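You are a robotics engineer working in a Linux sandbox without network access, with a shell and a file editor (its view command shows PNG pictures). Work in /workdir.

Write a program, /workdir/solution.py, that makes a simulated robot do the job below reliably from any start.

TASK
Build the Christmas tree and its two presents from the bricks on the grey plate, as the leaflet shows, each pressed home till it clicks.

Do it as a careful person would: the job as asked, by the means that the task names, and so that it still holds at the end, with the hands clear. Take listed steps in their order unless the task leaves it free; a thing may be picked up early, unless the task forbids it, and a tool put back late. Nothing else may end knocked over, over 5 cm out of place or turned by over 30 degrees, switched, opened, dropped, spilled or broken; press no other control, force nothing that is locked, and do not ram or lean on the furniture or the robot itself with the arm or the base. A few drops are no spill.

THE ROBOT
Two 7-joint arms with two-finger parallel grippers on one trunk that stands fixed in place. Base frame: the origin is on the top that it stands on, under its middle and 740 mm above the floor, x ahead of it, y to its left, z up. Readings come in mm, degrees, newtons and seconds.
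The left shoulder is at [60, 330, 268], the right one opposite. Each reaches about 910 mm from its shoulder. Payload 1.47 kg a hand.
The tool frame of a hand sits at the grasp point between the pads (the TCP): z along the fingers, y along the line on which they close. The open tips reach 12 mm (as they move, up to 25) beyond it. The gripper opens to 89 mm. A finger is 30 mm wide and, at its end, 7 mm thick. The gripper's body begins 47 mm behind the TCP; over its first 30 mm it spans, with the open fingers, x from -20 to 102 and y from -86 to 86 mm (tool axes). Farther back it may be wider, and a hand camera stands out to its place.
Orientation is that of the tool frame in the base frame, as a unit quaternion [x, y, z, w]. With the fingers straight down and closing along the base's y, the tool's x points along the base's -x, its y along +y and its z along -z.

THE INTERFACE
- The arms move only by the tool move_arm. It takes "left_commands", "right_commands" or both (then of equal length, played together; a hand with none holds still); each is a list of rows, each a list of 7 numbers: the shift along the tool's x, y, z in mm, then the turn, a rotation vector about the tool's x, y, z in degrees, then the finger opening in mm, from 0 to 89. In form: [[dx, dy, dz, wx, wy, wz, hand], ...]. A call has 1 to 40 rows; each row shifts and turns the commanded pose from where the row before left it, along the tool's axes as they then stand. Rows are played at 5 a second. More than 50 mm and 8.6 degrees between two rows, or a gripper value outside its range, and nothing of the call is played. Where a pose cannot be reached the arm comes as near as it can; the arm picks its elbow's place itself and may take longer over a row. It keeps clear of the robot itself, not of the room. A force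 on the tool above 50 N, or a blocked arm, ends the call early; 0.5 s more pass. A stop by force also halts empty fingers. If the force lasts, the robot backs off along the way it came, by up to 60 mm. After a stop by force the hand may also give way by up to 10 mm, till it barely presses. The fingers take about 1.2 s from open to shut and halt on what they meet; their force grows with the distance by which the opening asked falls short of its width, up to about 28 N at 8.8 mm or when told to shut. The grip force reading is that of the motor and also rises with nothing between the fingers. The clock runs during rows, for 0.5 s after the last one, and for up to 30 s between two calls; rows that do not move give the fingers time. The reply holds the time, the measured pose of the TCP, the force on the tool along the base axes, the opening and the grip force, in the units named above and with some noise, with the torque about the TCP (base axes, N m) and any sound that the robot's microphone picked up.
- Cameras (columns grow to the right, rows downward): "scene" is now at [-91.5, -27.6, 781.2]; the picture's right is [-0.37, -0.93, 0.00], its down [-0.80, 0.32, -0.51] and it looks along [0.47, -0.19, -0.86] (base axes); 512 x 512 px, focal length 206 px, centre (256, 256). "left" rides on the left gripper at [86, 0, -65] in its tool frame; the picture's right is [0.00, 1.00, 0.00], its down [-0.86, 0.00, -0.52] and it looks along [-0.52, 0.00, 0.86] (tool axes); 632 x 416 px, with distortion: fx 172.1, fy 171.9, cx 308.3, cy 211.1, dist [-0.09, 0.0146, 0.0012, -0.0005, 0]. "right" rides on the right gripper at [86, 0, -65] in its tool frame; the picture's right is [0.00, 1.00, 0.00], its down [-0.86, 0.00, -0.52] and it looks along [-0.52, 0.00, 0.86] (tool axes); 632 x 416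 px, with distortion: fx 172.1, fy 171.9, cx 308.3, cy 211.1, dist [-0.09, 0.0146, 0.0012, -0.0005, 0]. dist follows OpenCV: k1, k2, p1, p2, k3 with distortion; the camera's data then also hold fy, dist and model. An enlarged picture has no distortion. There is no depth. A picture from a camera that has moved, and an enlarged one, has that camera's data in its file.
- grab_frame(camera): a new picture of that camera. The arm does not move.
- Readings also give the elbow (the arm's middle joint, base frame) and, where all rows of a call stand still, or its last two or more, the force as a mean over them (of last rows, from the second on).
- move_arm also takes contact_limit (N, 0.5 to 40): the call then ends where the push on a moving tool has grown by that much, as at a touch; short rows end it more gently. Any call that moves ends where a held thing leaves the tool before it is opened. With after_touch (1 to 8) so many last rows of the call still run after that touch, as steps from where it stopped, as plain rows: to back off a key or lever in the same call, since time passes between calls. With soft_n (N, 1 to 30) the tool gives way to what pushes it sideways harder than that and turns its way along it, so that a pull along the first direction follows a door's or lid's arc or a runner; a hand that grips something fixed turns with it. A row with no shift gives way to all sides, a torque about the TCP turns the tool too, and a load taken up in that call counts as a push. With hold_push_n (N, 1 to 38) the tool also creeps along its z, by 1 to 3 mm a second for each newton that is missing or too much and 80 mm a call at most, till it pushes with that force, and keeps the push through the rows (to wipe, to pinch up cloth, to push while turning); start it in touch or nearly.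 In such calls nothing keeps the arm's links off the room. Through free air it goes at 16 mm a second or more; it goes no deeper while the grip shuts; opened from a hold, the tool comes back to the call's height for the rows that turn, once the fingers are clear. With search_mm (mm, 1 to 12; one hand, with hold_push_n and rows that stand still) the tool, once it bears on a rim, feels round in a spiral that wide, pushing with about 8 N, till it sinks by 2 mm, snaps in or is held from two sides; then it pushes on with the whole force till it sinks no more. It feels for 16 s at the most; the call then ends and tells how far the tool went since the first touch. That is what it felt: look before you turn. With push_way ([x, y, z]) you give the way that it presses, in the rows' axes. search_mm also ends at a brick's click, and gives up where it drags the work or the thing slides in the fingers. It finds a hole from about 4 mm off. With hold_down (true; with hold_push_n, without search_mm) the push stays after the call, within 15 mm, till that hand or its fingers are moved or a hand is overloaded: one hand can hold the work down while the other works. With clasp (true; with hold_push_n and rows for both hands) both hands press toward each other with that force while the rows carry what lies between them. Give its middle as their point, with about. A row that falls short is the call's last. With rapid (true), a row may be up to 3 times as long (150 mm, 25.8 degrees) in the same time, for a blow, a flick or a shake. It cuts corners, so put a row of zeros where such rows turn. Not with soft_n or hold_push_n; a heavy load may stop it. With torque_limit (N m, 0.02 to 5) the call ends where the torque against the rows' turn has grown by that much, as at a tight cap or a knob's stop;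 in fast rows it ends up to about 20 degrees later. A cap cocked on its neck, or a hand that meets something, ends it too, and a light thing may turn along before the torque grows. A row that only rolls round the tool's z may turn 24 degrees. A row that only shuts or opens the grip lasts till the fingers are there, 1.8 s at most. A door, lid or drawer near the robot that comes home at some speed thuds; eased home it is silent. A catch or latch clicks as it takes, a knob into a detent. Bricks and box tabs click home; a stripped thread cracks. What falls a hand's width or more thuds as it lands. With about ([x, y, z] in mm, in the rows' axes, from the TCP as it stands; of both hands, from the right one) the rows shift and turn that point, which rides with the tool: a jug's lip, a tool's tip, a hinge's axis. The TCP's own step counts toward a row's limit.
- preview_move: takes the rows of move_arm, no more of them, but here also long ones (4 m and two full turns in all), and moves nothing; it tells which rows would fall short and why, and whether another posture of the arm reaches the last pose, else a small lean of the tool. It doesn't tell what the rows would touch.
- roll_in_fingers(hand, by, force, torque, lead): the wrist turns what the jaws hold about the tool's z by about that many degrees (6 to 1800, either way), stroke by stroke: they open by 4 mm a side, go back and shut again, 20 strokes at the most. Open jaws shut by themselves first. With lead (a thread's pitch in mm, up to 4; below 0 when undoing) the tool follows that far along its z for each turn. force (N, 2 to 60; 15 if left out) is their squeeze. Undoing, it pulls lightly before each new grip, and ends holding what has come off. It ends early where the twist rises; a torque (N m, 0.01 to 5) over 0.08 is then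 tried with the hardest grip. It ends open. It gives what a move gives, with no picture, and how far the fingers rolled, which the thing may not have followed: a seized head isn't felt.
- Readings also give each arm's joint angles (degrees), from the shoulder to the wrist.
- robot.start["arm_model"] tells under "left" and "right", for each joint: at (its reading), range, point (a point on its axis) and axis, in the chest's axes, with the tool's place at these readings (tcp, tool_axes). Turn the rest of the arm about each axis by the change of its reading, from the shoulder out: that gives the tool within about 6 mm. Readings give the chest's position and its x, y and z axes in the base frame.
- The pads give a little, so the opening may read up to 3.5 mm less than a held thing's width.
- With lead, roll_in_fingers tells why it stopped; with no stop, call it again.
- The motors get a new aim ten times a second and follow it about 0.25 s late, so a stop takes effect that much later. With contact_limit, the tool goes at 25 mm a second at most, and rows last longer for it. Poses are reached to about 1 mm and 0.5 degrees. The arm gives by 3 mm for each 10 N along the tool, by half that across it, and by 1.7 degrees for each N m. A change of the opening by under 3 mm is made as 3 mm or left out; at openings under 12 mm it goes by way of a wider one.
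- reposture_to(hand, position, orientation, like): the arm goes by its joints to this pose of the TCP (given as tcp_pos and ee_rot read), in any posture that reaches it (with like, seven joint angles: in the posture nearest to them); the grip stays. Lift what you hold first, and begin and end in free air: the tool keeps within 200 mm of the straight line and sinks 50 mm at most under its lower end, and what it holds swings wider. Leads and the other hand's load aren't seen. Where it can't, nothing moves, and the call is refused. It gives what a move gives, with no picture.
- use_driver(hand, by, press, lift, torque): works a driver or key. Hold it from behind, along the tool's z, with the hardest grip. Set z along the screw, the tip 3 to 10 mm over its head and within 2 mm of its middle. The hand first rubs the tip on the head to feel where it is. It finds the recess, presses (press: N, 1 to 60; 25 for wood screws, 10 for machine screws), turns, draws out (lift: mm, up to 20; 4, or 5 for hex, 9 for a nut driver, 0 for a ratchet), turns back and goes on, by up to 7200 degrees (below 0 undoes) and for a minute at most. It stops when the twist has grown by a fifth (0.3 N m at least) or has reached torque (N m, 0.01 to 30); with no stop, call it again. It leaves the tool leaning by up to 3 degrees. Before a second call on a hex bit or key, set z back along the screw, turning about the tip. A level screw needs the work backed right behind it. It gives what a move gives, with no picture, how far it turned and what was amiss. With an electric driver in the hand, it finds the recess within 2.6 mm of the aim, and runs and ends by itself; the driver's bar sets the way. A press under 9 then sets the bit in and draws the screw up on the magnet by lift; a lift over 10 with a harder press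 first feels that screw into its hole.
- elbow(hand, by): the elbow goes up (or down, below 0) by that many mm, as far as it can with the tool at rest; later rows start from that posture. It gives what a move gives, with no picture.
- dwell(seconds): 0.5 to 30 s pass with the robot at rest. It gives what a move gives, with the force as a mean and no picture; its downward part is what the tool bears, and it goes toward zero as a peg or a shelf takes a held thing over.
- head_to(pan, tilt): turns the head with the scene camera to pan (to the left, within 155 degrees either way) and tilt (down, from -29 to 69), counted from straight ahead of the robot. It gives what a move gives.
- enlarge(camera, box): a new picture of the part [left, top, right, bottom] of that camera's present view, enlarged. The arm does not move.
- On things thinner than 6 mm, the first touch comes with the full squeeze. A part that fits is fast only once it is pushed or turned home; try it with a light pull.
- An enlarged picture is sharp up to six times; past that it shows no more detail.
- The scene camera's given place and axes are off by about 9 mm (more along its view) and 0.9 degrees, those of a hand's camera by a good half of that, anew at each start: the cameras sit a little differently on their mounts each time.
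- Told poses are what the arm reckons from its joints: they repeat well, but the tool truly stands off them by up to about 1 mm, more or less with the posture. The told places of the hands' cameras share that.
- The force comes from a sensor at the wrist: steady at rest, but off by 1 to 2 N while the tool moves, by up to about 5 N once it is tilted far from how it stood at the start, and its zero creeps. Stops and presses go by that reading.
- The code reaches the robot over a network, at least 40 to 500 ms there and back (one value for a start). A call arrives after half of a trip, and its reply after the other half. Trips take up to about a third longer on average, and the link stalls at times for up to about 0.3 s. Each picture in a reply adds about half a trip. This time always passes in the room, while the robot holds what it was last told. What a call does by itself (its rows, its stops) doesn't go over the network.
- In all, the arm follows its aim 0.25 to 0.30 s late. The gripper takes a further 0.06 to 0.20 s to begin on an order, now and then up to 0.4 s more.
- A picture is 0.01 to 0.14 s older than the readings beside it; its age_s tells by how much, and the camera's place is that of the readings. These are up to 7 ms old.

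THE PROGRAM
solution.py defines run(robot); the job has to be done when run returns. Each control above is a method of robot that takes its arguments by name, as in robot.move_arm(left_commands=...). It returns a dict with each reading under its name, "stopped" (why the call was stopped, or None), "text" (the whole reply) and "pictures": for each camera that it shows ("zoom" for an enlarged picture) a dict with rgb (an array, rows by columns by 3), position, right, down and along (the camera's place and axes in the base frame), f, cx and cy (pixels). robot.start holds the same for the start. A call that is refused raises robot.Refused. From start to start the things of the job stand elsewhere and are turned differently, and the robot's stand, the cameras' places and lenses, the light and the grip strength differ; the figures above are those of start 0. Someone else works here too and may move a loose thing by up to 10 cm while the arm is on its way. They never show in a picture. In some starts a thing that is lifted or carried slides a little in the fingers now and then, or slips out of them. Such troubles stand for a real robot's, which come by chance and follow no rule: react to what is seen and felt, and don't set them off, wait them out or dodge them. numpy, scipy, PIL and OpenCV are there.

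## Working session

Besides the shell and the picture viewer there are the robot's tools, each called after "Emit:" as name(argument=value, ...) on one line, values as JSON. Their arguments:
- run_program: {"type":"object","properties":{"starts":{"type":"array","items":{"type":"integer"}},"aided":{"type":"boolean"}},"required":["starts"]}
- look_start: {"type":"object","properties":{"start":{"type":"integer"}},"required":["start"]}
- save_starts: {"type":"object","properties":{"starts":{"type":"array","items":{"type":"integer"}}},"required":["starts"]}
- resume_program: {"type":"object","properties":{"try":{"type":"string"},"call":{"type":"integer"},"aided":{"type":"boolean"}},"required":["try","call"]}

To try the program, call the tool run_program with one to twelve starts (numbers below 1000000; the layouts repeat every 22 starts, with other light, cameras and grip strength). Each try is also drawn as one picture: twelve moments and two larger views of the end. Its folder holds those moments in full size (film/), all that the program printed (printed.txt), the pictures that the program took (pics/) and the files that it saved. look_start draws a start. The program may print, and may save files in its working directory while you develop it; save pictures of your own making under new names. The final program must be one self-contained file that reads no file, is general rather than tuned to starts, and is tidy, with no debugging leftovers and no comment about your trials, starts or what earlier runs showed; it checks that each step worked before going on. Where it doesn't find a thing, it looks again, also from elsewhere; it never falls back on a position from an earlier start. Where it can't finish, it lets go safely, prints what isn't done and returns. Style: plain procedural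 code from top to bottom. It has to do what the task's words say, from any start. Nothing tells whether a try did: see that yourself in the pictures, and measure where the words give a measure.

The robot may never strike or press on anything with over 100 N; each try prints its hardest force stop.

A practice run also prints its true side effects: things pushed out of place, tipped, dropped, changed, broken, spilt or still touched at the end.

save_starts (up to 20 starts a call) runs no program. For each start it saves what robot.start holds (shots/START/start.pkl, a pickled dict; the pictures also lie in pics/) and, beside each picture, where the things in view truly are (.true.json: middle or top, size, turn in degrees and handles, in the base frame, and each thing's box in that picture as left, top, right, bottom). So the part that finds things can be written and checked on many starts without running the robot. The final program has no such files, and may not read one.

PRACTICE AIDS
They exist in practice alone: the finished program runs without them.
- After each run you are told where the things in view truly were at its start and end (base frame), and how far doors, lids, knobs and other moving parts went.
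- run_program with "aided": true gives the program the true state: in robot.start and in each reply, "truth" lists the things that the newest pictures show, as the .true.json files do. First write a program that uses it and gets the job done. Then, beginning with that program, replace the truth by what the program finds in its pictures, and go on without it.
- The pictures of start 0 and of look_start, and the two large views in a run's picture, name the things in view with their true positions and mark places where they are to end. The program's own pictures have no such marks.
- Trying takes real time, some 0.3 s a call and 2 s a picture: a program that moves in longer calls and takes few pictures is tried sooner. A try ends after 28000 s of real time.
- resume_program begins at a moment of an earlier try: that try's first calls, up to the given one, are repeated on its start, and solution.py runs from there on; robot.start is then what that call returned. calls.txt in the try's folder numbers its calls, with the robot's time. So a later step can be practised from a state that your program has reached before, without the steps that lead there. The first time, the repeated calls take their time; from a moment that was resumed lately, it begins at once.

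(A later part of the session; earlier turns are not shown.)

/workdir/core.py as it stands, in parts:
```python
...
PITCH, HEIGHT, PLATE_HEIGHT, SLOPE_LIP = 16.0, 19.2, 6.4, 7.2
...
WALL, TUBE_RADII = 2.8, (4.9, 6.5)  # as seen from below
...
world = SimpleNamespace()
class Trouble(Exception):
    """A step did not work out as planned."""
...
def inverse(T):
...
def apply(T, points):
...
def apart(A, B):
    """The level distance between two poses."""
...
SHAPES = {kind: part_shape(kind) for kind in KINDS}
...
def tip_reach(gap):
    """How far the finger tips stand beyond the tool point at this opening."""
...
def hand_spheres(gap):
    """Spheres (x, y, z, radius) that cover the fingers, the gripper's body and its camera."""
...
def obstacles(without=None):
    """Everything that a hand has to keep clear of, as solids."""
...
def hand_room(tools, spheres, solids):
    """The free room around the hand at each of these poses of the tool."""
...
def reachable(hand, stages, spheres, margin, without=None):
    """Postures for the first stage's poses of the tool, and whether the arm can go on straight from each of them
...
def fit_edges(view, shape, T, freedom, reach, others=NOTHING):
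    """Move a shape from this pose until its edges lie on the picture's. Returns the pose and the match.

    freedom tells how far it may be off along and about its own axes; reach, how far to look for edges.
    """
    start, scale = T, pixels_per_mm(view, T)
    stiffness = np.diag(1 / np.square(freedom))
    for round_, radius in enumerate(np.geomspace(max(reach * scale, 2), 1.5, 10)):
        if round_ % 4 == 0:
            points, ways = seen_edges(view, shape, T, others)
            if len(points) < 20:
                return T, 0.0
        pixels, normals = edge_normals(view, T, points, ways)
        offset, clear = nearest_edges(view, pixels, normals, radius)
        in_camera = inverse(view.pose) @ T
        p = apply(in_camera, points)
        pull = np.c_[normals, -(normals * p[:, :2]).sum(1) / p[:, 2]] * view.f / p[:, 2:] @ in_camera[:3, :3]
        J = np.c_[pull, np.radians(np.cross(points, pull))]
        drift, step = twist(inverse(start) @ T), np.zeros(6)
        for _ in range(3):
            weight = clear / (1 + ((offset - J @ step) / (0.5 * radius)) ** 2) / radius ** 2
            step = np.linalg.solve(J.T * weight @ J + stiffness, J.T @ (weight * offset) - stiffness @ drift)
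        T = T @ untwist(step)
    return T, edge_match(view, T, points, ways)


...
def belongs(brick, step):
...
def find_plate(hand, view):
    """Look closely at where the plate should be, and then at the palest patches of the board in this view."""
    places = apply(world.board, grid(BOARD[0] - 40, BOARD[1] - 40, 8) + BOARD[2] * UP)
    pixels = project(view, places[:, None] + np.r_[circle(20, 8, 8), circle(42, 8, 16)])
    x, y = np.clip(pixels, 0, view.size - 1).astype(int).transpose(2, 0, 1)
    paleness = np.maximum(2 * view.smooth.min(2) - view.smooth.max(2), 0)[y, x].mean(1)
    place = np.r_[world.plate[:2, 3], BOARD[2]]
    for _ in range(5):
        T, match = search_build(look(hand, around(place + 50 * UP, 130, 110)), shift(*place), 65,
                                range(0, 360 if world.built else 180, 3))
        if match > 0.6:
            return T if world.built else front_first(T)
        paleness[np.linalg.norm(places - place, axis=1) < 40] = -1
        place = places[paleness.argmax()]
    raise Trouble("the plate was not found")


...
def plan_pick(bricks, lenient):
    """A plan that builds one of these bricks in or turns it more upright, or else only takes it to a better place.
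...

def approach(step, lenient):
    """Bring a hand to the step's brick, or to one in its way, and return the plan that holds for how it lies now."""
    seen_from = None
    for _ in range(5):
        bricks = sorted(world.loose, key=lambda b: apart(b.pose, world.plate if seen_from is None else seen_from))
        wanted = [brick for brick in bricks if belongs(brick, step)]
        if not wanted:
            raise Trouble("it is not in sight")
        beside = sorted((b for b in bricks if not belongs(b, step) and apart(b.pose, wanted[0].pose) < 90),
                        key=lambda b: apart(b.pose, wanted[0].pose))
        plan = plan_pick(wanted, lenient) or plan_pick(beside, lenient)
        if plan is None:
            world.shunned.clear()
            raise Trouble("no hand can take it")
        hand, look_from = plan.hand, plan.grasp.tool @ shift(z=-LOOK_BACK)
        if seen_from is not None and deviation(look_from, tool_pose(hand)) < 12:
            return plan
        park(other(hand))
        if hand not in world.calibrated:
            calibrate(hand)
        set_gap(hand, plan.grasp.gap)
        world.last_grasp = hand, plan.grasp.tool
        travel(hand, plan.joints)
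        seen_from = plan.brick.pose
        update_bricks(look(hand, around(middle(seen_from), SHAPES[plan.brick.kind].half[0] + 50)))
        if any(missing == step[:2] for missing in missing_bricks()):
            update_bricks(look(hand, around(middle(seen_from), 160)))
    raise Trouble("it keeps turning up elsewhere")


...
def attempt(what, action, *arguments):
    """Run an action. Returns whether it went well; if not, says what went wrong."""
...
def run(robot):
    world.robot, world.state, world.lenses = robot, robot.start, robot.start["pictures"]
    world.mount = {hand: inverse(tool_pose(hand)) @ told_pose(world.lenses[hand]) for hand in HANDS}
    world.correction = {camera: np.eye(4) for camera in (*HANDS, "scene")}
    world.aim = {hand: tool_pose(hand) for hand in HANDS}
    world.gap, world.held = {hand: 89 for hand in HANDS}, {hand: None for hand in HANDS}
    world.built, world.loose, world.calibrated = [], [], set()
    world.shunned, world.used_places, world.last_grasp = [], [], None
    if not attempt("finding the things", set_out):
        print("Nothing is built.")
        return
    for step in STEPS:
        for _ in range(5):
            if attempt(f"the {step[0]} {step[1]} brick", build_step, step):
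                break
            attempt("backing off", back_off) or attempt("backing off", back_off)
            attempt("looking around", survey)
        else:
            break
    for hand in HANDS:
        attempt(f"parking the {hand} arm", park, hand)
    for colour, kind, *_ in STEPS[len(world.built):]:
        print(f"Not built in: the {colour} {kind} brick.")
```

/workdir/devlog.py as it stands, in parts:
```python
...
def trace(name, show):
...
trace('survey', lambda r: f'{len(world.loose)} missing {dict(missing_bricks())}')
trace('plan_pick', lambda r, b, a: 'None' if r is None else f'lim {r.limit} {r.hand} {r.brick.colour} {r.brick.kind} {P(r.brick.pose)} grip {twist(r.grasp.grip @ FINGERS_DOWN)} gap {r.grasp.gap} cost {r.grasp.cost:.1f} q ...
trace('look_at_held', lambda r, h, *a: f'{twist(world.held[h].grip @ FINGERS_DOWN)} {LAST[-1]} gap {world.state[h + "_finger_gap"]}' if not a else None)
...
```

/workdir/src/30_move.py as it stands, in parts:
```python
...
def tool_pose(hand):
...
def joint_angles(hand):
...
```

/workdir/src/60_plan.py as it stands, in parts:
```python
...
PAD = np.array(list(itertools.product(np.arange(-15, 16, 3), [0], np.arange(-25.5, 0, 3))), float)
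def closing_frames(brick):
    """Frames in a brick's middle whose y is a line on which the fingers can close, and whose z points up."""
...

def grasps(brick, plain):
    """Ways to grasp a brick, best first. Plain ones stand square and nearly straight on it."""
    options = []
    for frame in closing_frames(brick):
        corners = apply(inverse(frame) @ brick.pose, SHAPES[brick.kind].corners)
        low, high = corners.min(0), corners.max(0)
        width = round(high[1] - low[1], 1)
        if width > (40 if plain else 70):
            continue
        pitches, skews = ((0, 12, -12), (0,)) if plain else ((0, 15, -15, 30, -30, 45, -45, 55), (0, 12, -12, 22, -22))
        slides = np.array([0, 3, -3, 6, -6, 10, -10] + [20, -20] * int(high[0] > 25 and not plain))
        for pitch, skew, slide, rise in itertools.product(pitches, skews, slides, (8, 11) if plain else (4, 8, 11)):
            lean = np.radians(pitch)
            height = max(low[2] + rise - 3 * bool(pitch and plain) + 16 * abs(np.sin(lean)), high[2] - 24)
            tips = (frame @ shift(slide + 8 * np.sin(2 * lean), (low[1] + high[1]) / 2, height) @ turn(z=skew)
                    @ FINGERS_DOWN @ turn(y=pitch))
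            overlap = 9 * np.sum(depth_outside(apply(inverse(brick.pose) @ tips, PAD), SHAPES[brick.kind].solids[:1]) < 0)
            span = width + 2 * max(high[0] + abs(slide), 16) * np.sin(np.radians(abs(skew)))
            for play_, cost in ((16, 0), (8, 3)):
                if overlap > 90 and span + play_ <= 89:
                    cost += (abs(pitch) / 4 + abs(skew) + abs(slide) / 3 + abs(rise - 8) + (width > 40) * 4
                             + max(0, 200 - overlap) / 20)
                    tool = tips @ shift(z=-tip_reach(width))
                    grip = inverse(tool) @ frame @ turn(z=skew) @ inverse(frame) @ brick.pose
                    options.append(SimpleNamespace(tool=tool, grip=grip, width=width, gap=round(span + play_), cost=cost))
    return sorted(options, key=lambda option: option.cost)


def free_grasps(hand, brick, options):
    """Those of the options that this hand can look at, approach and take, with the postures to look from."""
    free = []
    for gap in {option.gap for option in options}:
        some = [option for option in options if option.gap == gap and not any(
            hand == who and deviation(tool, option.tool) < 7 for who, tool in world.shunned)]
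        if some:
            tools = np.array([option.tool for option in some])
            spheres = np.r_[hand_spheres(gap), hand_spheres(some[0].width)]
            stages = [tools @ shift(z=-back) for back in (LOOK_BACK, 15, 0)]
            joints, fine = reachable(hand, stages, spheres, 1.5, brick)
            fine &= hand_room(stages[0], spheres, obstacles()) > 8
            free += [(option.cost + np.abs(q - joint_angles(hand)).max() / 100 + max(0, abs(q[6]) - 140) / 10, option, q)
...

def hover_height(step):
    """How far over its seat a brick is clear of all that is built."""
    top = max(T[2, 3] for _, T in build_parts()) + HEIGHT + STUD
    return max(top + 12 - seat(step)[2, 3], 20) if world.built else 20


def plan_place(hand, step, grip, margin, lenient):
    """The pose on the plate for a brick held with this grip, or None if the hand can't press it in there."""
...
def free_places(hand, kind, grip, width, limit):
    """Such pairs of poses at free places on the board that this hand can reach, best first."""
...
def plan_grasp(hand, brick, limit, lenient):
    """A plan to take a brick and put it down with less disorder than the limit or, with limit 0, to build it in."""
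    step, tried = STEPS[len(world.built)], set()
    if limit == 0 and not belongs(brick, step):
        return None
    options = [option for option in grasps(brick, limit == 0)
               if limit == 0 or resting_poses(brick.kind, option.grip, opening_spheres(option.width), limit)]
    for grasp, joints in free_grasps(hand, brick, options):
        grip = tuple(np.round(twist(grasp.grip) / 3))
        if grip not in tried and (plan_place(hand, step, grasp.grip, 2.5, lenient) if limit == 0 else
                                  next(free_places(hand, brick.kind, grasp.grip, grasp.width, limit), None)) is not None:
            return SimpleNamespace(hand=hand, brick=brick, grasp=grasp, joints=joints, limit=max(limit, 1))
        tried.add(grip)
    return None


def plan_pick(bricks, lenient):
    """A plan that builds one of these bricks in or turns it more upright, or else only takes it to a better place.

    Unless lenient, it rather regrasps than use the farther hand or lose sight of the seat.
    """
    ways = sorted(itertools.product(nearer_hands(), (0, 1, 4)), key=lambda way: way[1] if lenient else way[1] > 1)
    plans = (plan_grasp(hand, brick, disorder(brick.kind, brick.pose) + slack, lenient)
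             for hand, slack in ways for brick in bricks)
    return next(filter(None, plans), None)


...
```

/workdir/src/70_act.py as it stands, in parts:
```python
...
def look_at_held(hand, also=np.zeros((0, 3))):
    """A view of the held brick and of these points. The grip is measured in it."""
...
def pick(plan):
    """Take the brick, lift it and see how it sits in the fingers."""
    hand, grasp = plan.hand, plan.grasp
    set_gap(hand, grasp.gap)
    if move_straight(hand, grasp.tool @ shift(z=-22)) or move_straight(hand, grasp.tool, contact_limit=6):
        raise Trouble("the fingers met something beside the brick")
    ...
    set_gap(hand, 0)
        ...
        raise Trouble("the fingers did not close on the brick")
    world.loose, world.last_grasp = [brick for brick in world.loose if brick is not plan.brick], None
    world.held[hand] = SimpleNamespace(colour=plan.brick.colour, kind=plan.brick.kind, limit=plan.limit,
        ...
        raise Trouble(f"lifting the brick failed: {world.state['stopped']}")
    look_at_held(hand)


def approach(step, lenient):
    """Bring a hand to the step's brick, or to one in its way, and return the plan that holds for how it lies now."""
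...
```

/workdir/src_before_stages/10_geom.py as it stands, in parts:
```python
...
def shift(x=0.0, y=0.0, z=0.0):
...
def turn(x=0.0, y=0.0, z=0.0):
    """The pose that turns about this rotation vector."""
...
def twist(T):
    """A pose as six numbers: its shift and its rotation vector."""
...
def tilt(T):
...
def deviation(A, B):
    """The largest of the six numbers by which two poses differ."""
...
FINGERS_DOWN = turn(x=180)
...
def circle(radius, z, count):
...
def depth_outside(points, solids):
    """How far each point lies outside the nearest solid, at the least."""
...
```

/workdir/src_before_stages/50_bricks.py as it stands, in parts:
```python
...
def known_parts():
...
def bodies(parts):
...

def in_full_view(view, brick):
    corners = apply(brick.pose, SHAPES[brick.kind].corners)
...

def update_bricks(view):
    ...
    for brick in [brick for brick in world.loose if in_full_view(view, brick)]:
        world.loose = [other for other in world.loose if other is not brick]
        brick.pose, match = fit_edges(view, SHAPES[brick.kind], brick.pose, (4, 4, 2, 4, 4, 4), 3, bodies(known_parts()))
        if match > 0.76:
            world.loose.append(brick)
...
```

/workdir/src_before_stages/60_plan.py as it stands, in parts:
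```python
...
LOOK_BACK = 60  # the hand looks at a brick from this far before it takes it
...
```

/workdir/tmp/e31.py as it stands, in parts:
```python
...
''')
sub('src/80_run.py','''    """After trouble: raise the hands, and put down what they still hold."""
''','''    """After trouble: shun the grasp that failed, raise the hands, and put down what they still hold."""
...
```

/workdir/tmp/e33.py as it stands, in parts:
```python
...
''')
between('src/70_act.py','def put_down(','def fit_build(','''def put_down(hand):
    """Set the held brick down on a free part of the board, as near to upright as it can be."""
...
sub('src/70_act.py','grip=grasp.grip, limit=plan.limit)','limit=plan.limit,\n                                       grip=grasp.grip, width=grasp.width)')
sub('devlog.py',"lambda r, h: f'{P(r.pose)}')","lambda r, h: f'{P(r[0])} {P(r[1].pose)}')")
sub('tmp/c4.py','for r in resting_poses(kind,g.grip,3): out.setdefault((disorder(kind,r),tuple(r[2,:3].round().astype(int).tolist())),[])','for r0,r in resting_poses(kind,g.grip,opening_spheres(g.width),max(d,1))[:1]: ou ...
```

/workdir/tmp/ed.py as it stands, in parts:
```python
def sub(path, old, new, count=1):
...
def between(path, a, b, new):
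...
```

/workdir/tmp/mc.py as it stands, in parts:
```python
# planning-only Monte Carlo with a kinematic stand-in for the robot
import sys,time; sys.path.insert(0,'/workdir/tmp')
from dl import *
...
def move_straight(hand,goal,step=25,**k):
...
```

```bash
cd /workdir; cat > tmp/p.py <<'E'
import sys; sys.path.insert(0,'/workdir/tmp')
from ed import *
sub('src/70_act.py','''def approach(step, lenient):
    """Bring a hand to the step's brick, or to one in its way, and return the plan that holds for how it lies now."""
    seen_from = None
    for _ in range(5):
        bricks = sorted(world.loose, key=lambda b: apart(b.pose, world.plate if seen_from is None else seen_from))
        wanted = [brick for brick in bricks if belongs(brick, step)]
        if not wanted:
            raise Trouble("it is not in sight")
        beside = sorted((b for b in bricks if not belongs(b, step) and apart(b.pose, wanted[0].pose) < 90),
                        key=lambda b: apart(b.pose, wanted[0].pose))
        plan = plan_pick(wanted, lenient) or plan_pick(beside, lenient)
        if plan is None:
            world.shunned.clear()
            raise Trouble("no hand can take it")
        hand,''','''def over_plate(brick):
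    corners = apply(inverse(world.plate) @ brick.pose, SHAPES[brick.kind].corners)
    return (np.abs(corners[:, :2]) < SHAPES["plate"].half).all(1).any()


def choose_pick(step, near, lenient):
    """A plan for a stray brick on the plate, else for the step's brick nearest to a pose, else for one in its way."""
    bricks = sorted(world.loose, key=lambda brick: apart(brick.pose, near))
    wanted = [brick for brick in bricks if belongs(brick, step)]
    if not wanted:
        raise Trouble("it is not in sight")
    beside = sorted((b for b in bricks if not belongs(b, step) and apart(b.pose, wanted[0].pose) < 90),
                    key=lambda brick: apart(brick.pose, wanted[0].pose))
    for choice in (list(filter(over_plate, bricks)), wanted, beside):
        plan = plan_pick(choice, lenient)
        if plan:
            return plan
    world.shunned.clear()
    raise Trouble("no hand can take it")


def approach(step, lenient):
    """Bring a hand to the next brick to take, look at it, and return the plan that holds for how it lies now."""
    seen_from = None
    for _ in range(5):
        plan = choose_pick(step, world.plate if seen_from is None else seen_from, lenient)
        hand,''')
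sub('src/80_run.py','''    if not attempt("finding the things", set_out):
''','''    if not any(attempt("finding the things", set_out) for _ in range(2)):
''')
sub('src/80_run.py','''        for _ in range(5):
            if attempt(f"the''','''        for _ in range(6):
            if attempt(f"the''')
sub('src/80_run.py','''            attempt("backing off", back_off) or attempt("backing off", back_off)
''','''            for _ in range(3):
                if attempt("backing off", back_off):
                    break
''')
sub('devlog.py',"trace('plan_pick', lambda r, b, a: 'None' if r is None else","trace('plan_pick', lambda r, b, a: ('None' if b else None) if r is None else")
E
python3 tmp/p.py; python3 build.py devlog.py; awk 'length>120 {print FILENAME": "FNR": "$0}' src/*.py; python3 -m pyflakes core.py 2>&1 | head
```

```text
src/10_geom.py: 143:             loops += [circle(radius, 0, 14) + [(i - nx / 2) * PITCH, 0, 0] for i in range(1, nx) for radius in TUBE_RADII]
src/50_bricks.py: 119:         brick.pose, match = fit_edges(view, SHAPES[brick.kind], brick.pose, (4, 4, 2, 4, 4, 4), 3, bodies(known_parts()))
src/60_plan.py: 39:             overlap = 9 * np.sum(depth_outside(apply(inverse(brick.pose) @ tips, PAD), SHAPES[brick.kind].solids[:1]) < 0)
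src/60_plan.py: 47:                     options.append(SimpleNamespace(tool=tool, grip=grip, width=width, gap=round(span + play_), cost=cost))
src/60_plan.py: 63:             free += [(option.cost + np.abs(q - joint_angles(hand)).max() / 100 + max(0, abs(q[6]) - 140) / 10, option, q)
src/60_plan.py: 170:                                   next(free_places(hand, brick.kind, grasp.grip, grasp.width, limit), None)) is not None:
src/70_act.py: 40:     lift = shift(z=45) @ tool_pose(hand) if tilt(grasp.tool @ FINGERS_DOWN) < 20 else shift(z=20) @ tool_pose(hand) @ shift(z=-40)
python3.13: No module named pyflakes
```

```bash
cd /workdir; cat > tmp/p.py <<'E'
import sys; sys.path.insert(0,'/workdir/tmp')
from ed import *
sub('src/10_geom.py','''            loops += [circle(radius, 0, 14) + [(i - nx / 2) * PITCH, 0, 0] for i in range(1, nx) for radius in TUBE_RADII]
''','''            loops += [circle(radius, 0, 14) + [(i - nx / 2) * PITCH, 0, 0]
                      for i in range(1, nx) for radius in TUBE_RADII]
''')
sub('src/50_bricks.py','''        world.loose = [other for other in world.loose if other is not brick]
        brick.pose, match = fit_edges(view, SHAPES[brick.kind], brick.pose, (4, 4, 2, 4, 4, 4), 3, bodies(known_parts()))
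''','''        forget(brick)
        others = bodies(known_parts())
        brick.pose, match = fit_edges(view, SHAPES[brick.kind], brick.pose, (4, 4, 2, 4, 4, 4), 3, others)
''')
sub('src/50_bricks.py','''def in_full_view(''','''def forget(brick):
    world.loose = [loose for loose in world.loose if loose is not brick]


def in_full_view(''')
between('src/60_plan.py','def grasps(','def hover_height(','''def grasps(brick, plain):
    """Ways to grasp a brick, best first. Plain ones stand square and nearly straight on it."""
    shape, options = SHAPES[brick.kind], []
    pitches = (0, 12, -12) if plain else (0, 15, -15, 30, -30, 45, -45, 55)
    skews, rises = ((0,), (8, 11)) if plain else ((0, 12, -12, 22, -22), (4, 8, 11))
    for frame in closing_frames(brick):
        corners = apply(inverse(frame) @ brick.pose, shape.corners)
        low, high = corners.min(0), corners.max(0)
        width = round(high[1] - low[1], 1)
        if width > (40 if plain else 70):
            continue
        slides = [0, 3, -3, 6, -6, 10, -10] + [20, -20] * int(high[0] > 25 and not plain)
        for pitch, skew, slide, rise in itertools.product(pitches, skews, slides, rises):
            lean = np.radians(pitch)
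            height = max(low[2] + rise - 3 * bool(pitch and plain) + 16 * abs(np.sin(lean)), high[2] - 24)
            tips = (frame @ shift(slide + 8 * np.sin(2 * lean), (low[1] + high[1]) / 2, height) @ turn(z=skew)
                    @ FINGERS_DOWN @ turn(y=pitch))
            overlap = 9 * np.sum(depth_outside(apply(inverse(brick.pose) @ tips, PAD), shape.solids[:1]) < 0)
            span = width + 2 * max(high[0] + abs(slide), 16) * np.sin(np.radians(abs(skew)))
            tool = tips @ shift(z=-tip_reach(width))
            grip = inverse(tool) @ frame @ turn(z=skew) @ inverse(frame) @ brick.pose  # the pads turn it square
            cost = (abs(pitch) / 4 + abs(skew) + abs(slide) / 3 + abs(rise - 8) + (width > 40) * 4
                    + max(0, 200 - overlap) / 20)
            options += [SimpleNamespace(tool=tool, grip=grip, width=width, gap=round(span + spare), cost=cost + extra)
                        for spare, extra in ((16, 0), (8, 3)) if overlap > 90 and span + spare <= 89]
    return sorted(options, key=lambda option: option.cost)


def free_grasps(hand, brick, options):
    """Those of the options that this hand can look at, approach and take, with the postures to look from."""
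    free = []
    for gap in {option.gap for option in options}:
        some = [option for option in options if option.gap == gap and not any(
            hand == who and deviation(tool, option.tool) < 7 for who, tool in world.shunned)]
        if some:
            spheres = np.r_[hand_spheres(gap), hand_spheres(some[0].width)]
            stages = [[option.tool @ shift(z=-back) for option in some] for back in (LOOK_BACK, 15, 0)]
            joints, fine = reachable(hand, stages, spheres, 1.5, brick)
            fine &= hand_room(stages[0], spheres, obstacles()) > 8
            effort = np.abs(joints - joint_angles(hand)).max(1) / 100 + np.maximum(0, np.abs(joints[:, 6]) - 140) / 10
            free += [(some[i].cost + effort[i], some[i], joints[i]) for i in np.flatnonzero(fine)]
    return [(option, q) for _, option, q in sorted(free, key=lambda item: item[0])]


''')
between('src/60_plan.py','''        grip = tuple(np.round(twist(grasp.grip) / 3))''','def plan_pick(','''        grip = tuple(np.round(twist(grasp.grip) / 3))
        if grip in tried:
            continue
        tried.add(grip)
        if limit == 0:
            goal = plan_place(hand, step, grasp.grip, 2.5, lenient)
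        else:
            goal = next(free_places(hand, brick.kind, grasp.grip, grasp.width, limit), None)
        if goal is not None:
            return SimpleNamespace(hand=hand, brick=brick, grasp=grasp, joints=joints, limit=max(limit, 1))
    return None


''')
between('src/70_act.py','''    world.loose, world.last_grasp = [brick''','''    look_at_held(hand)


def over_plate''','''    forget(plan.brick)
    world.last_grasp = None
    world.held[hand] = SimpleNamespace(colour=plan.brick.colour, kind=plan.brick.kind, limit=plan.limit,
                                       grip=grasp.grip, width=grasp.width)
    up, back = (45, 0) if tilt(grasp.tool @ FINGERS_DOWN) < 20 else (20, 40)
    if move_straight(hand, shift(z=up) @ tool_pose(hand) @ shift(z=-back), step=15):
        raise Trouble(f"lifting the brick failed: {world.state['stopped']}")
''')
E
python3 tmp/p.py; python3 build.py devlog.py; awk 'length>120 {print FILENAME": "FNR": "$0}' src/*.py; export OMP_NUM_THREADS=1; (python3 tmp/mc.py plain 1 3 13 > tmp/p1.txt 2>&1 & python3 tmp/mc.py drop 0 8 > tmp/p2.txt 2>&1; wait); cat tmp/p1.txt tmp/p2.txt | cut -c1-200
```

```text
1 29s r,r | r | r | r | r | r | r | r | r,r | r,r | r | r
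3 25s l,l | l | l | l | l | l | l | l | l | l,l | l | l
13 34s l | l | l | l | l | l | l | l | l,l | l,l | l | l,l
0 L 18 step 7 slope [ 606. -147.   26.] [ 0. -1.  0.] [124.  59.] 9s ok r2>2,r1>1,r0>1
1 L 10 step 6 slope [ 577. -188.   26.] [0. 1. 0.] [95. 18.] 14s ok r2>3,r2>2,r1>1,r0>1
2 L 18 step 3 slope [ 355. -321.   26.] [1. 0. 0.] [-127. -115.] 4s ok r1>1,r0>1
3 L 17 step 1 2x6 [ 628. -281.   24.] [ 0.  0. -1.] [146. -75.] 10s ok r3>3,r1>1,r0>1
4 L 15 step 11 2x2 [496. 309.  20.] [0. 0. 1.] [  22. -103.] 0s ok l0>1
5 L 14 step 9 round [ 538. -201.   24.] [ 0.  0. -1.] [-283.  -32.] 9s ok l3>3,l1>1,l0>1
6 L 9 step 6 slope [ 604. -187.   24.] [ 0.  0. -1.] [  14. -222.] 8s ok r3>3,r1>1,r0>1
7 L 20 step 7 slope [379. 149.  26.] [ 0. -1.  0.] [139.  57.] 8s ok l2>2,l1>1,l0>1
```

Emit:
run_program(starts=[100,101,102,103,104,105,106,107,108,109,110])

```text
start 100: the program ran to its end; ended at 475 s after 360 calls; force stops 0; side effects: none; picture: runs/033_start100/film.png
truly, at the start (base frame, mm): grey base plate middle [435.0, -219.0, 15.0], turned 174.0 degrees; red two-by-four brick middle [505.0, -429.0, 22.0], turned 18.0 degrees; green two-by-six brick middle [625.0, 127.0, 22.0], turned -92.0 degrees; orange two-by-two brick middle [628.0, -303.0, 22.0], turned 0.0 degrees; green two-by-two sloped brick middle [559.0, -133.0, 22.0], turned 68.0 degrees; green two-by-two sloped brick middle [433.0, -335.0, 22.0], turned -88.0 degrees; green two-by-four brick middle [503.0, 174.0, 22.0], turned 161.0 degrees; green two-by-two sloped brick middle [498.0, 15.0, 22.0], turned 87.0 degrees; green two-by-two sloped brick middle [431.0, 13.0, 22.0], turned -88.0 degrees; green two-by-two brick middle [582.0, -425.0, 22.0], turned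 51.0 degrees; yellow round brick middle [588.0, -487.0, 12.0], turned 176.0 degrees; blue two-by-two brick middle [596.0, 47.0, 22.0], turned 9.0 degrees; red two-by-two brick middle [561.0, -240.0, 22.0], turned 72.0 degrees; brick board middle [505.0, -120.0, 5.0], turned 90.0 degrees; brick tree leaflet middle [196.0, -23.0, 133.0], turned 92.0 degrees
truly, at the end (base frame, mm): grey base plate middle [437.0, -220.0, 15.0], turned 174.0 degrees; red two-by-four brick middle [435.0, -236.0, 28.0], turned -6.0 degrees; green two-by-six brick middle [435.0, -236.0, 47.0], turned 174.0 degrees; orange two-by-two brick middle [435.0, -236.0, 67.0], turned -6.0 degrees; green two-by-two sloped brick middle [467.0, -239.0, 67.0], turned -6.0 degrees; green two-by-two sloped brick middle [403.0, -233.0, 67.0], turned 174.0 degrees; green two-by-four brick middle [435.0, -236.0, 86.0], turned 174.0 degrees; green two-by-two sloped brick middle [451.0, -237.0, 105.0], turned -6.0 degrees; green two-by-two sloped brick middle [419.0, -234.0, 105.0], turned 174.0 degrees; green two-by-two brick middle [435.0, -236.0, 124.0], turned 84.0 degrees; yellow round brick middle [435.0, -236.0, 144.0], turned 174.0 degrees; blue two-by-two brick middle [488.0, -193.0, 28.0], turned -6.0 degrees; red two-by-two brick middle [392.0, -184.0, 28.0], turned 174.0 degrees

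start 101: the program ran to its end; ended at 484 s after 379 calls; force stops 0; side effects: none; picture: runs/033_start101/film.png
truly, at the start (base frame, mm): grey base plate middle [587.0, 123.0, 15.0], turned -95.0 degrees; red two-by-four brick middle [780.0, 321.0, 22.0], turned 40.0 degrees; green two-by-six brick middle [337.0, 253.0, 22.0], turned -175.0 degrees; orange two-by-two brick middle [682.0, 147.0, 22.0], turned -87.0 degrees; green two-by-two sloped brick middle [677.0, 237.0, 22.0], turned -179.0 degrees; green two-by-two sloped brick middle [731.0, 145.0, 22.0], turned 7.0 degrees; green two-by-four brick middle [312.0, 343.0, 18.0], turned 164.0 degrees; green two-by-two sloped brick middle [376.0, 183.0, 22.0], turned -178.0 degrees; green two-by-two sloped brick middle [384.0, 117.0, 22.0], turned 6.0 degrees; green two-by-two brick middle [903.0, 206.0, 12.0], turned 21.0 degrees; yellow round brick middle [895.0, 288.0, 12.0], turned 29.0 degrees; blue two-by-two brick middle [235.0, 306.0, 22.0], turned 24.0 degrees; red two-by-two brick middle [620.0, 239.0, 22.0], turned -18.0 degrees; brick tree leaflet middle [487.0, -105.0, 133.0], turned 180.0 degrees; brick board middle [511.0, 201.0, 5.0], turned -176.0 degrees
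truly, at the end (base frame, mm): grey base plate middle [589.0, 124.0, 15.0], turned -95.0 degrees; red two-by-four brick middle [605.0, 123.0, 28.0], turned 85.0 degrees; green two-by-six brick middle [605.0, 123.0, 47.0], turned -95.0 degrees; orange two-by-two brick middle [605.0, 123.0, 67.0], turned -95.0 degrees; green two-by-two sloped brick middle [602.0, 91.0, 67.0], turned -95.0 degrees; green two-by-two sloped brick middle [608.0, 155.0, 67.0], turned 85.0 degrees; green two-by-four brick middle [605.0, 123.0, 86.0], turned 85.0 degrees; green two-by-two sloped brick middle [606.0, 139.0, 105.0], turned 85.0 degrees; green two-by-two sloped brick middle [603.0, 107.0, 105.0], turned -95.0 degrees; green two-by-two brick middle [605.0, 123.0, 124.0], turned 85.0 degrees; yellow round brick middle [604.0, 123.0, 143.0], turned -5.0 degrees; blue two-by-two brick middle [562.0, 175.0, 28.0], turned 85.0 degrees; red two-by-two brick middle [553.0, 79.0, 28.0], turned 175.0 degrees

start 102: the program ran to its end; ended at 593 s after 363 calls; force stops 0; side effects: none; picture: runs/033_start102/film.png
truly, at the start (base frame, mm): grey base plate middle [506.0, 82.0, 15.0], turned 90.0 degrees; red two-by-four brick middle [566.0, -290.0, 12.0], turned -75.0 degrees; green two-by-six brick middle [661.0, 309.0, 19.0], turned 66.0 degrees; orange two-by-two brick middle [467.0, -69.0, 22.0], turned -119.0 degrees; green two-by-two sloped brick middle [588.0, -57.0, 22.0], turned 64.0 degrees; green two-by-two sloped brick middle [632.0, -146.0, 22.0], turned -46.0 degrees; green two-by-four brick middle [445.0, 367.0, 22.0], turned 178.0 degrees; green two-by-two sloped brick middle [498.0, 215.0, 22.0], turned 87.0 degrees; green two-by-two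 sloped brick middle [431.0, 213.0, 22.0], turned -88.0 degrees; green two-by-two brick middle [472.0, -206.0, 22.0], turned -1.0 degrees; yellow round brick middle [504.0, -291.0, 12.0], turned -14.0 degrees; blue two-by-two brick middle [572.0, 349.0, 22.0], turned -87.0 degrees; red two-by-two brick middle [531.0, -14.0, 22.0], turned 94.0 degrees; brick tree leaflet middle [182.0, -13.0, 133.0], turned 91.0 degrees; brick board middle [505.0, 80.0, 5.0], turned 90.0 degrees
truly, at the end (base frame, mm): grey base plate middle [507.0, 80.0, 15.0], turned 89.0 degrees; red two-by-four brick middle [491.0, 80.0, 28.0], turned -91.0 degrees; green two-by-six brick middle [491.0, 80.0, 47.0], turned 89.0 degrees; orange two-by-two brick middle [491.0, 80.0, 67.0], turned -91.0 degrees; green two-by-two sloped brick middle [492.0, 96.0, 105.0], turned 89.0 degrees; green two-by-two sloped brick middle [491.0, 64.0, 105.0], turned -91.0 degrees; green two-by-four brick middle [491.0, 80.0, 86.0], turned 89.0 degrees; green two-by-two sloped brick middle [492.0, 112.0, 67.0], turned 89.0 degrees; green two-by-two sloped brick middle [491.0, 48.0, 67.0], turned -91.0 degrees; green two-by-two brick middle [491.0, 80.0, 124.0], turned -1.0 degrees; yellow round brick middle [491.0, 80.0, 143.0], turned 89.0 degrees; blue two-by-two brick middle [538.0, 31.0, 28.0], turned -91.0 degrees; red two-by-two brick middle [540.0, 127.0, 28.0], turned 178.0 degrees
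Trouble with the orange 2x2 brick: the arm did not arrive: stopped (left hand): the held thing left the tool; the commanded pose is now the measured one.

start 103: the program ran to its end; ended at 561 s after 370 calls; force stops 0; side effects: none; picture: runs/033_start103/film.png
truly, at the start (base frame, mm): grey base plate middle [518.0, 206.0, 15.0], turned 180.0 degrees; red two-by-four brick middle [864.0, 151.0, 17.0], turned 93.0 degrees; green two-by-six brick middle [351.0, 271.0, 22.0], turned -179.0 degrees; orange two-by-two brick middle [667.0, 135.0, 22.0], turned -4.0 degrees; green two-by-two sloped brick middle [662.0, 281.0, 22.0], turned -68.0 degrees; green two-by-two sloped brick middle [723.0, 169.0, 22.0], turned 174.0 degrees; green two-by-four brick middle [300.0, 202.0, 22.0], turned 178.0 degrees; green two-by-two sloped brick middle [385.0, 198.0, 22.0], turned 177.0 degrees; green two-by-two sloped brick middle [387.0, 131.0, 22.0], turned 2.0 degrees; green two-by-two brick middle [897.0, 253.0, 12.0], turned 40.0 degrees; yellow round brick middle [768.0, 245.0, 22.0], turned -23.0 degrees; blue two-by-two brick middle [319.0, 358.0, 19.0], turned 13.0 degrees; red two-by-two brick middle [620.0, 214.0, 22.0], turned 150.0 degrees; brick tree leaflet middle [558.0, -104.0, 133.0], turned -171.0 degrees; brick board middle [520.0, 205.0, 5.0], turned -180.0 degrees
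truly, at the end (base frame, mm): grey base plate middle [520.0, 207.0, 15.0], turned 179.0 degrees; red two-by-four brick middle [520.0, 191.0, 28.0], turned -1.0 degrees; green two-by-six brick middle [520.0, 191.0, 47.0], turned 179.0 degrees; orange two-by-two brick middle [520.0, 191.0, 67.0], turned -1.0 degrees; green two-by-two sloped brick middle [504.0, 192.0, 105.0], turned 179.0 degrees; green two-by-two sloped brick middle [536.0, 191.0, 105.0], turned -1.0 degrees; green two-by-four brick middle [520.0, 191.0, 86.0], turned 179.0 degrees; green two-by-two sloped brick middle [488.0, 192.0, 67.0], turned 179.0 degrees; green two-by-two sloped brick middle [552.0, 191.0, 67.0], turned -1.0 degrees; green two-by-two brick middle [520.0, 191.0, 124.0], turned 89.0 degrees; yellow round brick middle [520.0, 191.0, 143.0], turned -1.0 degrees; blue two-by-two brick middle [569.0, 238.0, 28.0], turned -1.0 degrees; red two-by-two brick middle [473.0, 240.0, 28.0], turned 179.0 degrees

start 104: the program ran to its end; ended at 538 s after 422 calls; force stops 0; side effects: none; picture: runs/033_start104/film.png
truly, at the start (base frame, mm): grey base plate middle [506.0, 82.0, 15.0], turned 90.0 degrees; red two-by-four brick middle [514.0, -237.0, 22.0], turned -91.0 degrees; green two-by-six brick middle [634.0, 261.0, 22.0], turned 103.0 degrees; orange two-by-two brick middle [461.0, -105.0, 22.0], turned -30.0 degrees; green two-by-two sloped brick middle [548.0, -22.0, 22.0], turned -16.0 degrees; green two-by-two sloped brick middle [625.0, -147.0, 22.0], turned 55.0 degrees; green two-by-four brick middle [660.0, 364.0, 19.0], turned -142.0 degrees; green two-by-two sloped brick middle [498.0, 215.0, 22.0], turned 87.0 degrees; green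 two-by-two sloped brick middle [431.0, 213.0, 22.0], turned -88.0 degrees; green two-by-two brick middle [619.0, -282.0, 12.0], turned -146.0 degrees; yellow round brick middle [453.0, -225.0, 22.0], turned 27.0 degrees; blue two-by-two brick middle [460.0, 371.0, 22.0], turned -109.0 degrees; red two-by-two brick middle [527.0, -124.0, 22.0], turned -103.0 degrees; brick tree leaflet middle [194.0, -17.0, 133.0], turned 99.0 degrees; brick board middle [505.0, 80.0, 5.0], turned 90.0 degrees
truly, at the end (base frame, mm): grey base plate middle [507.0, 83.0, 15.0], turned 89.0 degrees; red two-by-four brick middle [491.0, 83.0, 28.0], turned -91.0 degrees; green two-by-six brick middle [491.0, 83.0, 47.0], turned 89.0 degrees; orange two-by-two brick middle [492.0, 83.0, 67.0], turned -1.0 degrees; green two-by-two sloped brick middle [492.0, 115.0, 67.0], turned 88.0 degrees; green two-by-two sloped brick middle [491.0, 67.0, 105.0], turned -91.0 degrees; green two-by-four brick middle [492.0, 83.0, 86.0], turned -91.0 degrees; green two-by-two sloped brick middle [491.0, 51.0, 67.0], turned -91.0 degrees; green two-by-two sloped brick middle [492.0, 99.0, 105.0], turned 89.0 degrees; green two-by-two brick middle [492.0, 83.0, 124.0], turned -91.0 degrees; yellow round brick middle [492.0, 83.0, 144.0], turned 89.0 degrees; blue two-by-two brick middle [538.0, 34.0, 28.0], turned 179.0 degrees; red two-by-two brick middle [541.0, 130.0, 28.0], turned 179.0 degrees
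Trouble with the green slope brick: the fingers did not close on the brick.
Trouble with the green 2x2 brick: the fingers met something beside the brick.

start 105: the program ran to its end; ended at 604 s after 361 calls; force stops 0; side effects: none; picture: runs/033_start105/film.png
truly, at the start (base frame, mm): grey base plate middle [482.0, -206.0, 15.0], turned 0.0 degrees; red two-by-four brick middle [182.0, -203.0, 22.0], turned 168.0 degrees; green two-by-six brick middle [649.0, -271.0, 22.0], turned 1.0 degrees; orange two-by-two brick middle [298.0, -159.0, 22.0], turned -152.0 degrees; green two-by-two sloped brick middle [345.0, -267.0, 22.0], turned -7.0 degrees; green two-by-two sloped brick middle [233.0, -124.0, 22.0], turned 177.0 degrees; green two-by-four brick middle [699.0, -202.0, 22.0], turned -2.0 degrees; green two-by-two sloped brick middle [615.0, -198.0, 22.0], turned -3.0 degrees; green two-by-two sloped brick middle [613.0, -131.0, 22.0], turned -178.0 degrees; green two-by-two brick middle [116.0, -216.0, 12.0], turned 6.0 degrees; yellow round brick middle [124.0, -139.0, 12.0], turned 103.0 degrees; blue two-by-two brick middle [677.0, -373.0, 12.0], turned -76.0 degrees; red two-by-two brick middle [445.0, -299.0, 22.0], turned -175.0 degrees; brick tree leaflet middle [578.0, 121.0, 133.0], turned -7.0 degrees; brick board middle [480.0, -205.0, 5.0], turned 0.0 degrees
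truly, at the end (base frame, mm): grey base plate middle [482.0, -205.0, 15.0], turned 0.0 degrees; red two-by-four brick middle [482.0, -189.0, 28.0], turned 180.0 degrees; green two-by-six brick middle [482.0, -189.0, 47.0], turned 0.0 degrees; orange two-by-two brick middle [482.0, -189.0, 67.0], turned 180.0 degrees; green two-by-two sloped brick middle [450.0, -189.0, 67.0], turned 180.0 degrees; green two-by-two sloped brick middle [466.0, -189.0, 105.0], turned 180.0 degrees; green two-by-four brick middle [482.0, -189.0, 86.0], turned 0.0 degrees; green two-by-two sloped brick middle [514.0, -189.0, 66.0], turned 0.0 degrees; green two-by-two sloped brick middle [498.0, -189.0, 105.0], turned 0.0 degrees; green two-by-two brick middle [482.0, -189.0, 124.0], turned 0.0 degrees; yellow round brick middle [482.0, -189.0, 143.0], turned 0.0 degrees; blue two-by-two brick middle [434.0, -237.0, 28.0], turned -90.0 degrees; red two-by-two brick middle [530.0, -237.0, 28.0], turned 90.0 degrees

start 106: the program ran to its end; ended at 424 s after 371 calls; force stops 0; side effects: none; picture: runs/033_start106/film.png
truly, at the start (base frame, mm): grey base plate middle [482.0, -206.0, 15.0], turned 0.0 degrees; red two-by-four brick middle [156.0, -128.0, 22.0], turned 94.0 degrees; green two-by-six brick middle [688.0, -326.0, 22.0], turned -10.0 degrees; orange two-by-two brick middle [315.0, -325.0, 22.0], turned -102.0 degrees; green two-by-two sloped brick middle [328.0, -213.0, 22.0], turned -64.0 degrees; green two-by-two sloped brick middle [265.0, -133.0, 22.0], turned -178.0 degrees; green two-by-four brick middle [699.0, -202.0, 22.0], turned -2.0 degrees; green two-by-two sloped brick middle [615.0, -198.0, 22.0], turned -3.0 degrees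; green two-by-two sloped brick middle [613.0, -131.0, 22.0], turned -178.0 degrees; green two-by-two brick middle [131.0, -231.0, 17.0], turned -52.0 degrees; yellow round brick middle [190.0, -275.0, 22.0], turned 73.0 degrees; blue two-by-two brick middle [773.0, -278.0, 22.0], turned -158.0 degrees; red two-by-two brick middle [270.0, -236.0, 22.0], turned -79.0 degrees; brick tree leaflet middle [538.0, 107.0, 133.0], turned 7.0 degrees; brick board middle [480.0, -205.0, 5.0], turned 0.0 degrees
truly, at the end (base frame, mm): grey base plate middle [482.0, -206.0, 15.0], turned -1.0 degrees; red two-by-four brick middle [482.0, -190.0, 28.0], turned -1.0 degrees; green two-by-six brick middle [482.0, -190.0, 47.0], turned -1.0 degrees; orange two-by-two brick middle [482.0, -191.0, 67.0], turned -91.0 degrees; green two-by-two sloped brick middle [498.0, -191.0, 105.0], turned -1.0 degrees; green two-by-two sloped brick middle [466.0, -190.0, 105.0], turned 179.0 degrees; green two-by-four brick middle [482.0, -190.0, 86.0], turned -1.0 degrees; green two-by-two sloped brick middle [514.0, -191.0, 67.0], turned -1.0 degrees; green two-by-two sloped brick middle [450.0, -190.0, 66.0], turned 179.0 degrees; green two-by-two brick middle [482.0, -190.0, 124.0], turned -1.0 degrees; yellow round brick middle [482.0, -190.0, 143.0], turned 89.0 degrees; blue two-by-two brick middle [434.0, -238.0, 28.0], turned 179.0 degrees; red two-by-two brick middle [530.0, -239.0, 28.0], turned 179.0 degrees

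start 107: the program ran to its end; ended at 555 s after 362 calls; force stops 0; side effects: none; picture: runs/033_start107/film.png
truly, at the start (base frame, mm): grey base plate middle [506.0, 82.0, 15.0], turned 90.0 degrees; red two-by-four brick middle [466.0, -205.0, 22.0], turned 14.0 degrees; green two-by-six brick middle [571.0, 249.0, 22.0], turned 91.0 degrees; orange two-by-two brick middle [434.0, -67.0, 22.0], turned -94.0 degrees; green two-by-two sloped brick middle [542.0, -67.0, 22.0], turned -135.0 degrees; green two-by-two sloped brick middle [602.0, -131.0, 22.0], turned 174.0 degrees; green two-by-four brick middle [669.0, 266.0, 12.0], turned 98.0 degrees; green two-by-two sloped brick middle [498.0, 215.0, 22.0], turned 87.0 degrees; green two-by-two sloped brick middle [431.0, 213.0, 22.0], turned -88.0 degrees; green two-by-two brick middle [539.0, -271.0, 16.0], turned 76.0 degrees; yellow round brick middle [396.0, -272.0, 12.0], turned 48.0 degrees; blue two-by-two brick middle [514.0, 368.0, 22.0], turned -105.0 degrees; red two-by-two brick middle [552.0, -141.0, 22.0], turned 5.0 degrees; brick board middle [505.0, 80.0, 5.0], turned 90.0 degrees; brick tree leaflet middle [198.0, 16.0, 133.0], turned 82.0 degrees
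truly, at the end (base frame, mm): grey base plate middle [507.0, 81.0, 15.0], turned 89.0 degrees; red two-by-four brick middle [491.0, 81.0, 28.0], turned 89.0 degrees; green two-by-six brick middle [491.0, 81.0, 47.0], turned 89.0 degrees; orange two-by-two brick middle [491.0, 81.0, 67.0], turned -91.0 degrees; green two-by-two sloped brick middle [491.0, 49.0, 67.0], turned -91.0 degrees; green two-by-two sloped brick middle [491.0, 65.0, 105.0], turned -91.0 degrees; green two-by-four brick middle [491.0, 81.0, 86.0], turned 89.0 degrees; green two-by-two sloped brick middle [491.0, 113.0, 67.0], turned 89.0 degrees; green two-by-two sloped brick middle [491.0, 97.0, 105.0], turned 89.0 degrees; green two-by-two brick middle [491.0, 81.0, 124.0], turned 89.0 degrees; yellow round brick middle [491.0, 81.0, 143.0], turned 89.0 degrees; blue two-by-two brick middle [538.0, 32.0, 28.0], turned -91.0 degrees; red two-by-two brick middle [540.0, 128.0, 28.0], turned -91.0 degrees

start 108: the program ran to its end; ended at 698 s after 418 calls; force stops 0; side effects: none; picture: runs/033_start108/film.png
truly, at the start (base frame, mm): grey base plate middle [518.0, 206.0, 15.0], turned 180.0 degrees; red two-by-four brick middle [829.0, 324.0, 22.0], turned -70.0 degrees; green two-by-six brick middle [358.0, 351.0, 21.0], turned -50.0 degrees; orange two-by-two brick middle [670.0, 69.0, 22.0], turned -170.0 degrees; green two-by-two sloped brick middle [616.0, 291.0, 22.0], turned 97.0 degrees; green two-by-two sloped brick middle [735.0, 133.0, 22.0], turned 2.0 degrees; green two-by-four brick middle [237.0, 186.0, 22.0], turned 61.0 degrees; green two-by-two sloped brick middle [385.0, 198.0, 22.0], turned 177.0 degrees; green two-by-two sloped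 brick middle [387.0, 131.0, 22.0], turned 2.0 degrees; green two-by-two brick middle [876.0, 120.0, 12.0], turned 85.0 degrees; yellow round brick middle [770.0, 249.0, 22.0], turned 98.0 degrees; blue two-by-two brick middle [257.0, 303.0, 22.0], turned -113.0 degrees; red two-by-two brick middle [697.0, 208.0, 22.0], turned -104.0 degrees; brick tree leaflet middle [490.0, -105.0, 133.0], turned -175.0 degrees; brick board middle [520.0, 205.0, 5.0], turned -180.0 degrees
truly, at the end (base frame, mm): grey base plate middle [520.0, 205.0, 15.0], turned -179.0 degrees; red two-by-four brick middle [521.0, 189.0, 28.0], turned 1.0 degrees; green two-by-six brick middle [521.0, 189.0, 47.0], turned -179.0 degrees; orange two-by-two brick middle [521.0, 189.0, 67.0], turned -179.0 degrees; green two-by-two sloped brick middle [489.0, 189.0, 67.0], turned -179.0 degrees; green two-by-two sloped brick middle [537.0, 189.0, 105.0], turned 1.0 degrees; green two-by-four brick middle [521.0, 189.0, 86.0], turned -180.0 degrees; green two-by-two sloped brick middle [553.0, 189.0, 67.0], turned 1.0 degrees; green two-by-two sloped brick middle [505.0, 189.0, 105.0], turned -179.0 degrees; green two-by-two brick middle [521.0, 189.0, 124.0], turned 91.0 degrees; yellow round brick middle [521.0, 189.0, 143.0], turned 91.0 degrees; blue two-by-two brick middle [568.0, 238.0, 28.0], turned 0.0 degrees; red two-by-two brick middle [472.0, 236.0, 28.0], turned 1.0 degrees
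Trouble with the green slope brick: the brick is not seen between the fingers.
Trouble with backing off: the arm did not arrive: stopped (left hand): the held thing left the tool; the commanded pose is now the measured one.

start 109: the program ran to its end; ended at 468 s after 367 calls; force stops 0; side effects: none; picture: runs/033_start109/film.png
truly, at the start (base frame, mm): grey base plate middle [482.0, -206.0, 15.0], turned 0.0 degrees; red two-by-four brick middle [121.0, -126.0, 17.0], turned -27.0 degrees; green two-by-six brick middle [649.0, -271.0, 22.0], turned 1.0 degrees; orange two-by-two brick middle [333.0, -46.0, 17.0], turned -128.0 degrees; green two-by-two sloped brick middle [252.0, -287.0, 22.0], turned 79.0 degrees; green two-by-two sloped brick middle [265.0, -133.0, 22.0], turned -178.0 degrees; green two-by-four brick middle [699.0, -202.0, 22.0], turned -2.0 degrees; green two-by-two sloped brick middle [615.0, -198.0, 22.0], turned -3.0 degrees; green two-by-two sloped brick middle [613.0, -131.0, 22.0], turned -178.0 degrees; green two-by-two brick middle [183.0, -325.0, 22.0], turned -127.0 degrees; yellow round brick middle [233.0, -200.0, 22.0], turned 148.0 degrees; blue two-by-two brick middle [663.0, -360.0, 18.0], turned -70.0 degrees; red two-by-two brick middle [363.0, -238.0, 22.0], turned 153.0 degrees; brick tree leaflet middle [414.0, 115.0, 133.0], turned 2.0 degrees; brick board middle [480.0, -205.0, 5.0], turned 0.0 degrees
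truly, at the end (base frame, mm): grey base plate middle [483.0, -206.0, 15.0], turned -1.0 degrees; red two-by-four brick middle [483.0, -190.0, 28.0], turned 179.0 degrees; green two-by-six brick middle [483.0, -190.0, 47.0], turned -1.0 degrees; orange two-by-two brick middle [483.0, -190.0, 67.0], turned 178.0 degrees; green two-by-two sloped brick middle [467.0, -190.0, 105.0], turned 179.0 degrees; green two-by-two sloped brick middle [499.0, -190.0, 105.0], turned -1.0 degrees; green two-by-four brick middle [483.0, -190.0, 86.0], turned -1.0 degrees; green two-by-two sloped brick middle [515.0, -191.0, 67.0], turned -1.0 degrees; green two-by-two sloped brick middle [451.0, -189.0, 67.0], turned 179.0 degrees; green two-by-two brick middle [483.0, -190.0, 124.0], turned -91.0 degrees; yellow round brick middle [483.0, -190.0, 143.0], turned 89.0 degrees; blue two-by-two brick middle [434.0, -237.0, 28.0], turned -2.0 degrees; red two-by-two brick middle [530.0, -239.0, 28.0], turned 89.0 degrees

start 110: the program ran to its end; ended at 610 s after 394 calls; force stops 0; side effects: none; picture: runs/033_start110/film.png
truly, at the start (base frame, mm): grey base plate middle [482.0, -206.0, 15.0], turned 0.0 degrees; red two-by-four brick middle [191.0, -154.0, 22.0], turned 75.0 degrees; green two-by-six brick middle [636.0, -318.0, 22.0], turned -4.0 degrees; orange two-by-two brick middle [333.0, -135.0, 22.0], turned 176.0 degrees; green two-by-two sloped brick middle [326.0, -202.0, 22.0], turned -55.0 degrees; green two-by-two sloped brick middle [265.0, -133.0, 22.0], turned -178.0 degrees; green two-by-four brick middle [699.0, -202.0, 22.0], turned -2.0 degrees; green two-by-two sloped brick middle [615.0, -198.0, 22.0], turned -3.0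 degrees; green two-by-two sloped brick middle [613.0, -131.0, 22.0], turned -178.0 degrees; green two-by-two brick middle [102.0, -122.0, 12.0], turned -70.0 degrees; yellow round brick middle [216.0, -334.0, 22.0], turned -159.0 degrees; blue two-by-two brick middle [782.0, -297.0, 22.0], turned 117.0 degrees; red two-by-two brick middle [380.0, -260.0, 22.0], turned 101.0 degrees; brick tree leaflet middle [535.0, 104.0, 133.0], turned 11.0 degrees; brick board middle [480.0, -205.0, 5.0], turned 0.0 degrees
truly, at the end (base frame, mm): grey base plate middle [483.0, -206.0, 15.0], turned 0.0 degrees; red two-by-four brick middle [484.0, -190.0, 28.0], turned 0.0 degrees; green two-by-six brick middle [483.0, -190.0, 47.0], turned 0.0 degrees; orange two-by-two brick middle [483.0, -190.0, 67.0], turned 180.0 degrees; green two-by-two sloped brick middle [499.0, -190.0, 105.0], turned 0.0 degrees; green two-by-two sloped brick middle [467.0, -190.0, 105.0], turned -180.0 degrees; green two-by-four brick middle [483.0, -190.0, 86.0], turned 0.0 degrees; green two-by-two sloped brick middle [515.0, -190.0, 67.0], turned 0.0 degrees; green two-by-two sloped brick middle [452.0, -190.0, 66.0], turned 180.0 degrees; green two-by-two brick middle [483.0, -189.0, 124.0], turned -180.0 degrees; yellow round brick middle [483.0, -189.0, 143.0], turned -180.0 degrees; blue two-by-two brick middle [435.0, -238.0, 28.0], turned -90.0 degrees; red two-by-two brick middle [531.0, -238.0, 28.0], turned -180.0 degrees
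Trouble with the red 2x2 brick: the arm did not arrive: stopped (right hand): the held thing left the tool; the commanded pose is now the measured one.
```

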